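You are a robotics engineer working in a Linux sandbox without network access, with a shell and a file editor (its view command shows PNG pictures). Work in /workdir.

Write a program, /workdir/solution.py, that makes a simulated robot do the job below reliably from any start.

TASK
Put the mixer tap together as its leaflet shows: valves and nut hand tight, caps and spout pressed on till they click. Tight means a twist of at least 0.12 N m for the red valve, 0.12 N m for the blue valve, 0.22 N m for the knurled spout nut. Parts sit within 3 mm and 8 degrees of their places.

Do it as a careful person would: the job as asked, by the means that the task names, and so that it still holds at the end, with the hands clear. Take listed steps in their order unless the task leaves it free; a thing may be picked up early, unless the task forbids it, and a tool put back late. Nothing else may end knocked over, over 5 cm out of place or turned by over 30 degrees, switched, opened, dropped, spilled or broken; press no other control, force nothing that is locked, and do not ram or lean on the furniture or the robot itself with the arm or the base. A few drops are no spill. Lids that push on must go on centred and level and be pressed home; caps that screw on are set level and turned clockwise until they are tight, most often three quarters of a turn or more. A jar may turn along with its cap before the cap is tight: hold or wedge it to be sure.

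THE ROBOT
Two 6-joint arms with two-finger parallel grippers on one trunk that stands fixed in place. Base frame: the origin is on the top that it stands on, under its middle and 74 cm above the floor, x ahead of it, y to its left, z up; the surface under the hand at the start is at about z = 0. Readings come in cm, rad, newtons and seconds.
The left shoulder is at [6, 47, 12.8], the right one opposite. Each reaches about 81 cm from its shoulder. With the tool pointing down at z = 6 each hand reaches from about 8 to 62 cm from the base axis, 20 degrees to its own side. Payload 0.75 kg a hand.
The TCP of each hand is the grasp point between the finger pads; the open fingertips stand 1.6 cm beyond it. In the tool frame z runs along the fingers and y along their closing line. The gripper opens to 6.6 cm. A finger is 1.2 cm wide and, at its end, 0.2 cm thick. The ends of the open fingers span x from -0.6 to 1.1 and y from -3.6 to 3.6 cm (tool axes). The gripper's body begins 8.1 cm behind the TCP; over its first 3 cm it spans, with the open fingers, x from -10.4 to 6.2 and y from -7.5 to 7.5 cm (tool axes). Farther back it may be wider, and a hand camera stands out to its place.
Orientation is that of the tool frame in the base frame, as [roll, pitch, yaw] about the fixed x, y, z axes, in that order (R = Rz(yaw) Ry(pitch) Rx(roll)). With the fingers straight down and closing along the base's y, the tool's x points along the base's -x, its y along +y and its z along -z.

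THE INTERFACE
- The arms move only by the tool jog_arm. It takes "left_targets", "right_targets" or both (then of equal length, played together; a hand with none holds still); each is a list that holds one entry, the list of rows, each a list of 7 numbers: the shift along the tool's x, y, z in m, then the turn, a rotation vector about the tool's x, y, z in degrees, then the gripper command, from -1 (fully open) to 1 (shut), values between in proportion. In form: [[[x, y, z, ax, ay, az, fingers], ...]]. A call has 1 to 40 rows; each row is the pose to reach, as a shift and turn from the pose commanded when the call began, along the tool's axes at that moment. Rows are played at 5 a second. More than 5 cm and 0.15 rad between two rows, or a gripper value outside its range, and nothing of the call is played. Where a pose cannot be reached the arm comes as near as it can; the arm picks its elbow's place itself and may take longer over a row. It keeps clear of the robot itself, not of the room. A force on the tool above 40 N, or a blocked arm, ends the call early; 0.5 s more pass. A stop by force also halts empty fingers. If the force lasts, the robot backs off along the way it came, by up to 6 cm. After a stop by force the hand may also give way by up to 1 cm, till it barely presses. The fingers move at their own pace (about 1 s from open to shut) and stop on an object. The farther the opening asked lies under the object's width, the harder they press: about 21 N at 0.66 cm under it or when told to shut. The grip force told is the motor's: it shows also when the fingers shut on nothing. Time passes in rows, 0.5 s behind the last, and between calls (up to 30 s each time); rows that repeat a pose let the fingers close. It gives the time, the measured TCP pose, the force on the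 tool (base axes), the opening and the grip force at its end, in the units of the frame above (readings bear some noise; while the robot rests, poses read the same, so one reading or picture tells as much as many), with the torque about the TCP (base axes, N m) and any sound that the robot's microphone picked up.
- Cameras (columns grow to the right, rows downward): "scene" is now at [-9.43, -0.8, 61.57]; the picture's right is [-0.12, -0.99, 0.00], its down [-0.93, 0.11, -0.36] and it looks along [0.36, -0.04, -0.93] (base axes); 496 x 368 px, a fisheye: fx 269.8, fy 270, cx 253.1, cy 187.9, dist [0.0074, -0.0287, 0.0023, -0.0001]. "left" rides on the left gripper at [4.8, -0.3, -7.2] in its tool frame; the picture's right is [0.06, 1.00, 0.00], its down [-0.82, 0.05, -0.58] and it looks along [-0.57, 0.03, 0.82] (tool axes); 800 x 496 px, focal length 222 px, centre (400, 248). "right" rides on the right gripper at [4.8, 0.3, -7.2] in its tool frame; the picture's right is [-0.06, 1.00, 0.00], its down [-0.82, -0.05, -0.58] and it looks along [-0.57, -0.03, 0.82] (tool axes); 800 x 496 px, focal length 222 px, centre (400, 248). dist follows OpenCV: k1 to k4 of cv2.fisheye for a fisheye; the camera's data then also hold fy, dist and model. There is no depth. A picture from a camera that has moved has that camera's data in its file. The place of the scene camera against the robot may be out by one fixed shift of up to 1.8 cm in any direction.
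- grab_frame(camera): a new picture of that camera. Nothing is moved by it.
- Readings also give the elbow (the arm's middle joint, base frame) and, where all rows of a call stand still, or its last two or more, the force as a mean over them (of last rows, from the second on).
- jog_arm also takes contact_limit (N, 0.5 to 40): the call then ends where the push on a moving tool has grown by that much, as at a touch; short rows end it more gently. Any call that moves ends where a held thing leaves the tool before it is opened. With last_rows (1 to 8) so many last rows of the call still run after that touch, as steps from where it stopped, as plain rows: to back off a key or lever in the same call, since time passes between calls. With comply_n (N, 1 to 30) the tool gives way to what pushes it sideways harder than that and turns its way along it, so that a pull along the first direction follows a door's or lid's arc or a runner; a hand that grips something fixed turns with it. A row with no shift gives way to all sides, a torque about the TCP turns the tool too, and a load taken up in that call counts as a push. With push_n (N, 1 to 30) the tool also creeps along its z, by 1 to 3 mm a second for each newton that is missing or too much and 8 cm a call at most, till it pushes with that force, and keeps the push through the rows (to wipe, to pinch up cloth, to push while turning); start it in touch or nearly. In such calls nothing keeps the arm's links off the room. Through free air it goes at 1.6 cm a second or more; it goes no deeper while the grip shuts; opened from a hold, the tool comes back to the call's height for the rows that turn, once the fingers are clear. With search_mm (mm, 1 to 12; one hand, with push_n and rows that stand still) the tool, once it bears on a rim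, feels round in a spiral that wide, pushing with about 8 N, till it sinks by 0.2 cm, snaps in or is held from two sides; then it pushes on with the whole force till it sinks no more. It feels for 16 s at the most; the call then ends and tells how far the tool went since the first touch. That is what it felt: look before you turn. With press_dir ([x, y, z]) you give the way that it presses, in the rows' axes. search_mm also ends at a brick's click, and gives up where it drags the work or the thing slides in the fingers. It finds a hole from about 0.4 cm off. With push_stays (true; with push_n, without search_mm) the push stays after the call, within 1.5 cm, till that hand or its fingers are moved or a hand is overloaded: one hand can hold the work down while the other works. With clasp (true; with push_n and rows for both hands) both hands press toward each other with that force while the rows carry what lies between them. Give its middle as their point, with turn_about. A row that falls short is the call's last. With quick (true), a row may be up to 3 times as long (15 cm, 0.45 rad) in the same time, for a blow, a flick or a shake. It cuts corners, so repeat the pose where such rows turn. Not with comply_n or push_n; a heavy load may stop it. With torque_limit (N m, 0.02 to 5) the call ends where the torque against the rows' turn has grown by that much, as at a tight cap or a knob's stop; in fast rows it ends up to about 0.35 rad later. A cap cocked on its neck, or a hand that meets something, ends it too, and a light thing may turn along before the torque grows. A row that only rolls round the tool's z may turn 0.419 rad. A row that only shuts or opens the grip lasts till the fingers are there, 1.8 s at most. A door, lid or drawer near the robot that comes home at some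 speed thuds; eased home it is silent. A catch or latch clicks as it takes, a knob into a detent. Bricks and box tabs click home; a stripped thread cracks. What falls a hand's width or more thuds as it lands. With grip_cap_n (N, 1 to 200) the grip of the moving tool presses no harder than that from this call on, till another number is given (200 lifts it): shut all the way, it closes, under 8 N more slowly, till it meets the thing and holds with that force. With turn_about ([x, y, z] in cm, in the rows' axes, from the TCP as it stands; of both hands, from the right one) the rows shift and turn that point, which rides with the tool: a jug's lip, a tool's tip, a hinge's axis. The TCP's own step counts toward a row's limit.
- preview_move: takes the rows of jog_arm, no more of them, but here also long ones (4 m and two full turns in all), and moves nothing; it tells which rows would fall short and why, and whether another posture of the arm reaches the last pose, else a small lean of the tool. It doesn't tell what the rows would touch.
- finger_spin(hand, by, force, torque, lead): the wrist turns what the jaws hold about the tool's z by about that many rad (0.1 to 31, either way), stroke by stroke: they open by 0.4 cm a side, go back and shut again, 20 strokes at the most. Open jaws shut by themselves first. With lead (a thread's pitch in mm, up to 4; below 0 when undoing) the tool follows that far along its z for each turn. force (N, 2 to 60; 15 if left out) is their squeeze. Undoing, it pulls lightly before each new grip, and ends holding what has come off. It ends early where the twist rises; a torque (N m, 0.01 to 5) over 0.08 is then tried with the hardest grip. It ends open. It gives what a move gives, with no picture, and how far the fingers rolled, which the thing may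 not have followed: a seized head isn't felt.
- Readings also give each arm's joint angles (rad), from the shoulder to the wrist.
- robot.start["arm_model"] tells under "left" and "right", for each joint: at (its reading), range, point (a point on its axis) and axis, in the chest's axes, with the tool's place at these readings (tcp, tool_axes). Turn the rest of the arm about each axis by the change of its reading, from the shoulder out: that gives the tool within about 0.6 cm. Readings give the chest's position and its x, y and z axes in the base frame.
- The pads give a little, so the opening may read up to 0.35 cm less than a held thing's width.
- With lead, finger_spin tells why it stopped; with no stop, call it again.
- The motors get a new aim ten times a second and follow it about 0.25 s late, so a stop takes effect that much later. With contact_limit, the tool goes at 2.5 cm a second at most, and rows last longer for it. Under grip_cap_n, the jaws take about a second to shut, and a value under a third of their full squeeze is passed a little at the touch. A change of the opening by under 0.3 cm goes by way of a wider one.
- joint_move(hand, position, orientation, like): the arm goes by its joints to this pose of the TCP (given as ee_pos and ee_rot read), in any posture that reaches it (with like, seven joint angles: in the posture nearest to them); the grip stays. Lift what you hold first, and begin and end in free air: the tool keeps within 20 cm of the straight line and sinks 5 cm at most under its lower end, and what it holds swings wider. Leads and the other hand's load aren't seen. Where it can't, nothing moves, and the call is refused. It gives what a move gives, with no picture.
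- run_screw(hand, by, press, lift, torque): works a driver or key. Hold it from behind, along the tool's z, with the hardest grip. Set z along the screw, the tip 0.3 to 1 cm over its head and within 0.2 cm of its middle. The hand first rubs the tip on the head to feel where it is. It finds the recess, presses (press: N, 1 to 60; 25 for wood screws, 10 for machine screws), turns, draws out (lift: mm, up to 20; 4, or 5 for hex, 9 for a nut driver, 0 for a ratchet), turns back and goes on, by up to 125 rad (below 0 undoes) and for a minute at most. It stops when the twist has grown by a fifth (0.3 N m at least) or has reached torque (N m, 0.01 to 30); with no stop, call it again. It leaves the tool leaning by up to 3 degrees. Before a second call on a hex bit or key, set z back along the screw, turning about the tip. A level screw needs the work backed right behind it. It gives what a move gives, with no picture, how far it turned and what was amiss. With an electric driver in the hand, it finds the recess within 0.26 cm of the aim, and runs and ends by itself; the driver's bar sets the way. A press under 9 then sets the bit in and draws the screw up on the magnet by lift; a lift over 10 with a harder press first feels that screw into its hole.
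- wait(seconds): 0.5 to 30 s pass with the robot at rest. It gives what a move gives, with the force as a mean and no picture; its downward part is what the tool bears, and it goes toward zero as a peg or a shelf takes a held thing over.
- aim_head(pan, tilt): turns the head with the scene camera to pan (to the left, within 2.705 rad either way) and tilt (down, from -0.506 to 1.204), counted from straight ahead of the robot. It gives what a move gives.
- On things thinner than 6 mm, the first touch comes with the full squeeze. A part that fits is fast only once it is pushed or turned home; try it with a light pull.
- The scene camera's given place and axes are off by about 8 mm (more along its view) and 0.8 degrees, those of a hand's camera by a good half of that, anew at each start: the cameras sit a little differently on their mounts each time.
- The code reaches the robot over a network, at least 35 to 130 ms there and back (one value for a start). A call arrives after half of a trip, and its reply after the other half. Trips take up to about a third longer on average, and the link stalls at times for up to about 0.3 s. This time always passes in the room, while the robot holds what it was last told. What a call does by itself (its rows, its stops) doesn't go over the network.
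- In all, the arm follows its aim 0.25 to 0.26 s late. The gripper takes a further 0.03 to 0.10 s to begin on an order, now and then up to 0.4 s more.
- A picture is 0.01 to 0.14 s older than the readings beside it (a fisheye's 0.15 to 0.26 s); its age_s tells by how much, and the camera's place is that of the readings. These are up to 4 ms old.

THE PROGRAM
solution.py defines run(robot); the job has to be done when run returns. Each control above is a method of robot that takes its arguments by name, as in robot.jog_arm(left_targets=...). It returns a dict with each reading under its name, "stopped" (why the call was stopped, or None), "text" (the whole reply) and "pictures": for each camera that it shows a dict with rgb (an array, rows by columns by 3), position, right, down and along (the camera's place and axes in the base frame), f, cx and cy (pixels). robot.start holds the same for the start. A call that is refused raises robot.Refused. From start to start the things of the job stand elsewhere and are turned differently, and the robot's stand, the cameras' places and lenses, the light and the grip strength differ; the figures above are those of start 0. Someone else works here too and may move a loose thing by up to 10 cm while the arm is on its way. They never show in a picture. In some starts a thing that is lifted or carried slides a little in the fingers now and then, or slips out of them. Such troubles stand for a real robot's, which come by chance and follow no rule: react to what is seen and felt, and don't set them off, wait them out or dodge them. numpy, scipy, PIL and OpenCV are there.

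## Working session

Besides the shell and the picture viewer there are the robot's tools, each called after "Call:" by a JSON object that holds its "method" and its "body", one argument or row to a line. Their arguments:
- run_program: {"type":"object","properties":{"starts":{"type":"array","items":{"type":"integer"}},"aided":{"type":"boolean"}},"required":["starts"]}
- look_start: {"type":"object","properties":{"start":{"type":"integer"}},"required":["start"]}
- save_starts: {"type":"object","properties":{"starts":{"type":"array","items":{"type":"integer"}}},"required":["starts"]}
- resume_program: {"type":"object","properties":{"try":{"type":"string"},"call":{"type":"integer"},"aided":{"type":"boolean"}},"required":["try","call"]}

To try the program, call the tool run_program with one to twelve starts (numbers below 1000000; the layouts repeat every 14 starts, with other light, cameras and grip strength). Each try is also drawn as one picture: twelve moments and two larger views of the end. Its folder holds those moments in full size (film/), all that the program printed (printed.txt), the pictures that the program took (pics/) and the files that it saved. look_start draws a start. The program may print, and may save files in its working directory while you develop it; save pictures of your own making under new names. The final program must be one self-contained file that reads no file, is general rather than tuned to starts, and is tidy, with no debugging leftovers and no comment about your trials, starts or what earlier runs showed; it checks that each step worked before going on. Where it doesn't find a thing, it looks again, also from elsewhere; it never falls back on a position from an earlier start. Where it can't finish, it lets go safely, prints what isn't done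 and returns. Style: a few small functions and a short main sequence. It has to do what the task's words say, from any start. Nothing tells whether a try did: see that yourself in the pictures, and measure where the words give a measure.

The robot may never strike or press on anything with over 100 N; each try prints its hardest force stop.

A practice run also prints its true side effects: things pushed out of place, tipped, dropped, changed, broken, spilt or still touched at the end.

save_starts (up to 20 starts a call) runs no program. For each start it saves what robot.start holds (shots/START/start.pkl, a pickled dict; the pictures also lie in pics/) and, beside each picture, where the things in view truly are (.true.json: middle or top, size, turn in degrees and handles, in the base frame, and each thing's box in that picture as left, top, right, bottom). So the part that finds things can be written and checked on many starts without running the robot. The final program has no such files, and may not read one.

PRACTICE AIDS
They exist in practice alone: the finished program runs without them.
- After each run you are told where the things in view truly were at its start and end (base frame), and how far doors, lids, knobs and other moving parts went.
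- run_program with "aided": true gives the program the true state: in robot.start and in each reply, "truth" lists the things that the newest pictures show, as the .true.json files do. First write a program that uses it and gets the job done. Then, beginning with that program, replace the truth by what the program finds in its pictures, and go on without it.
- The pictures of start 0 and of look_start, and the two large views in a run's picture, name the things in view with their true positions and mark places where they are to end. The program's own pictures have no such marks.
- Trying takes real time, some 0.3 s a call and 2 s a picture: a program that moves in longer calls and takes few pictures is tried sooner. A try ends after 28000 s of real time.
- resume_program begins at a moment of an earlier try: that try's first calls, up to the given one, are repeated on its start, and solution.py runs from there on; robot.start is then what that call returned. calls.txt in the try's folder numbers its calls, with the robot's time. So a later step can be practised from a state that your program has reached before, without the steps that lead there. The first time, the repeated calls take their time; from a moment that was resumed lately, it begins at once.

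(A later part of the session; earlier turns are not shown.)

View /workdir/tmp/a.png

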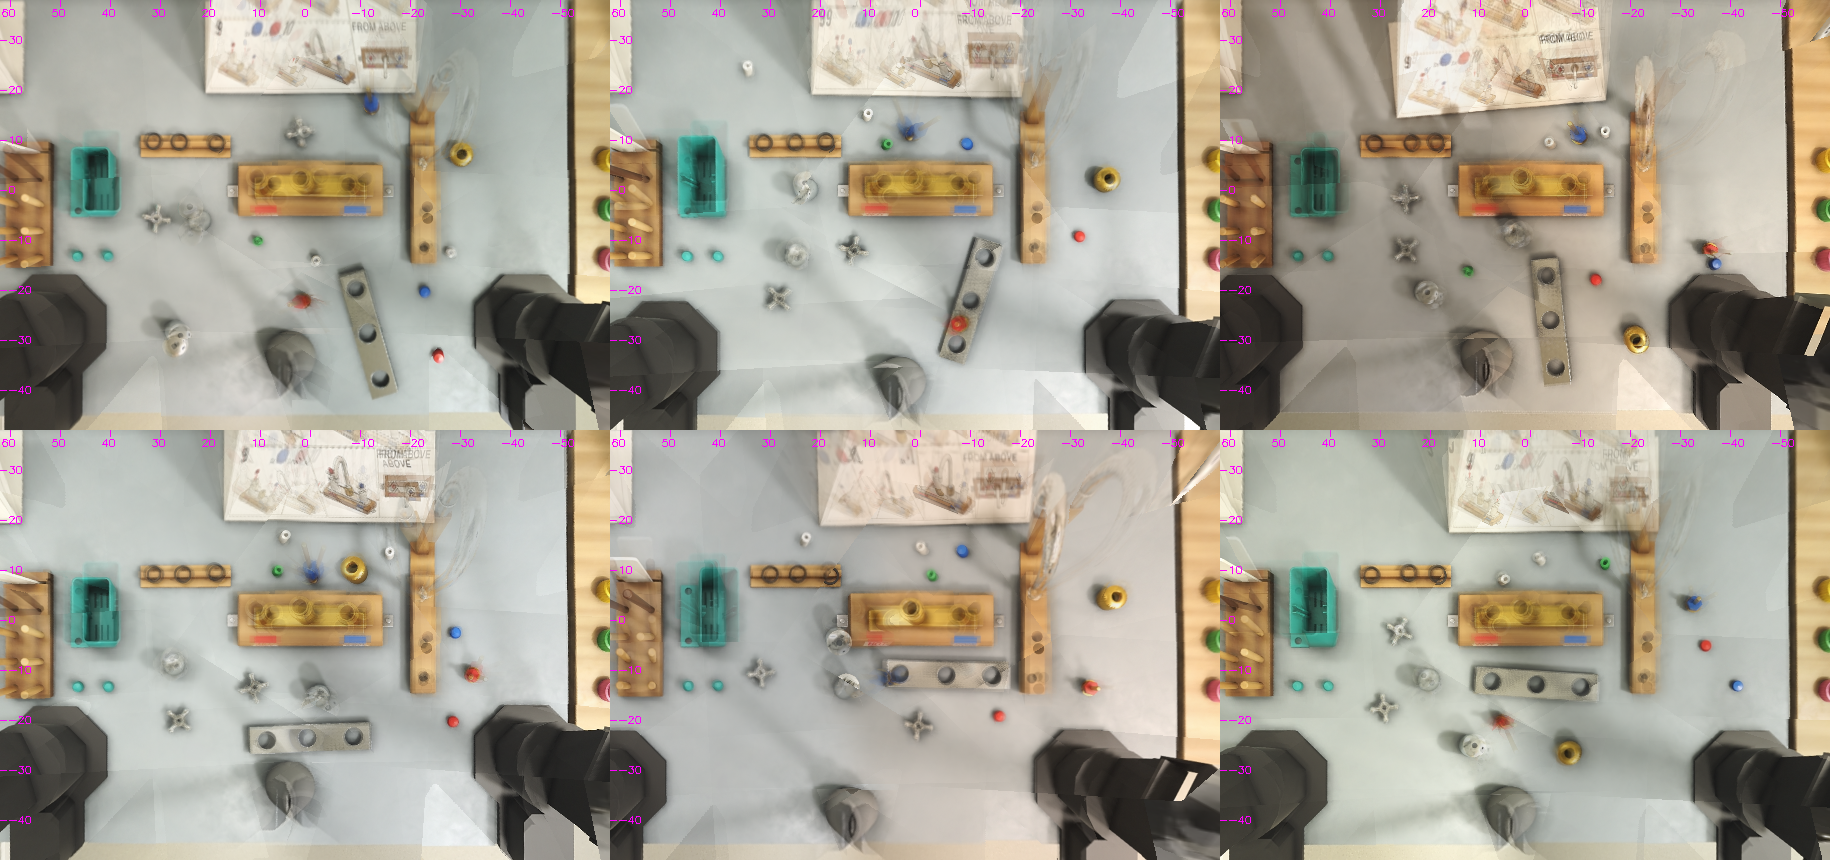

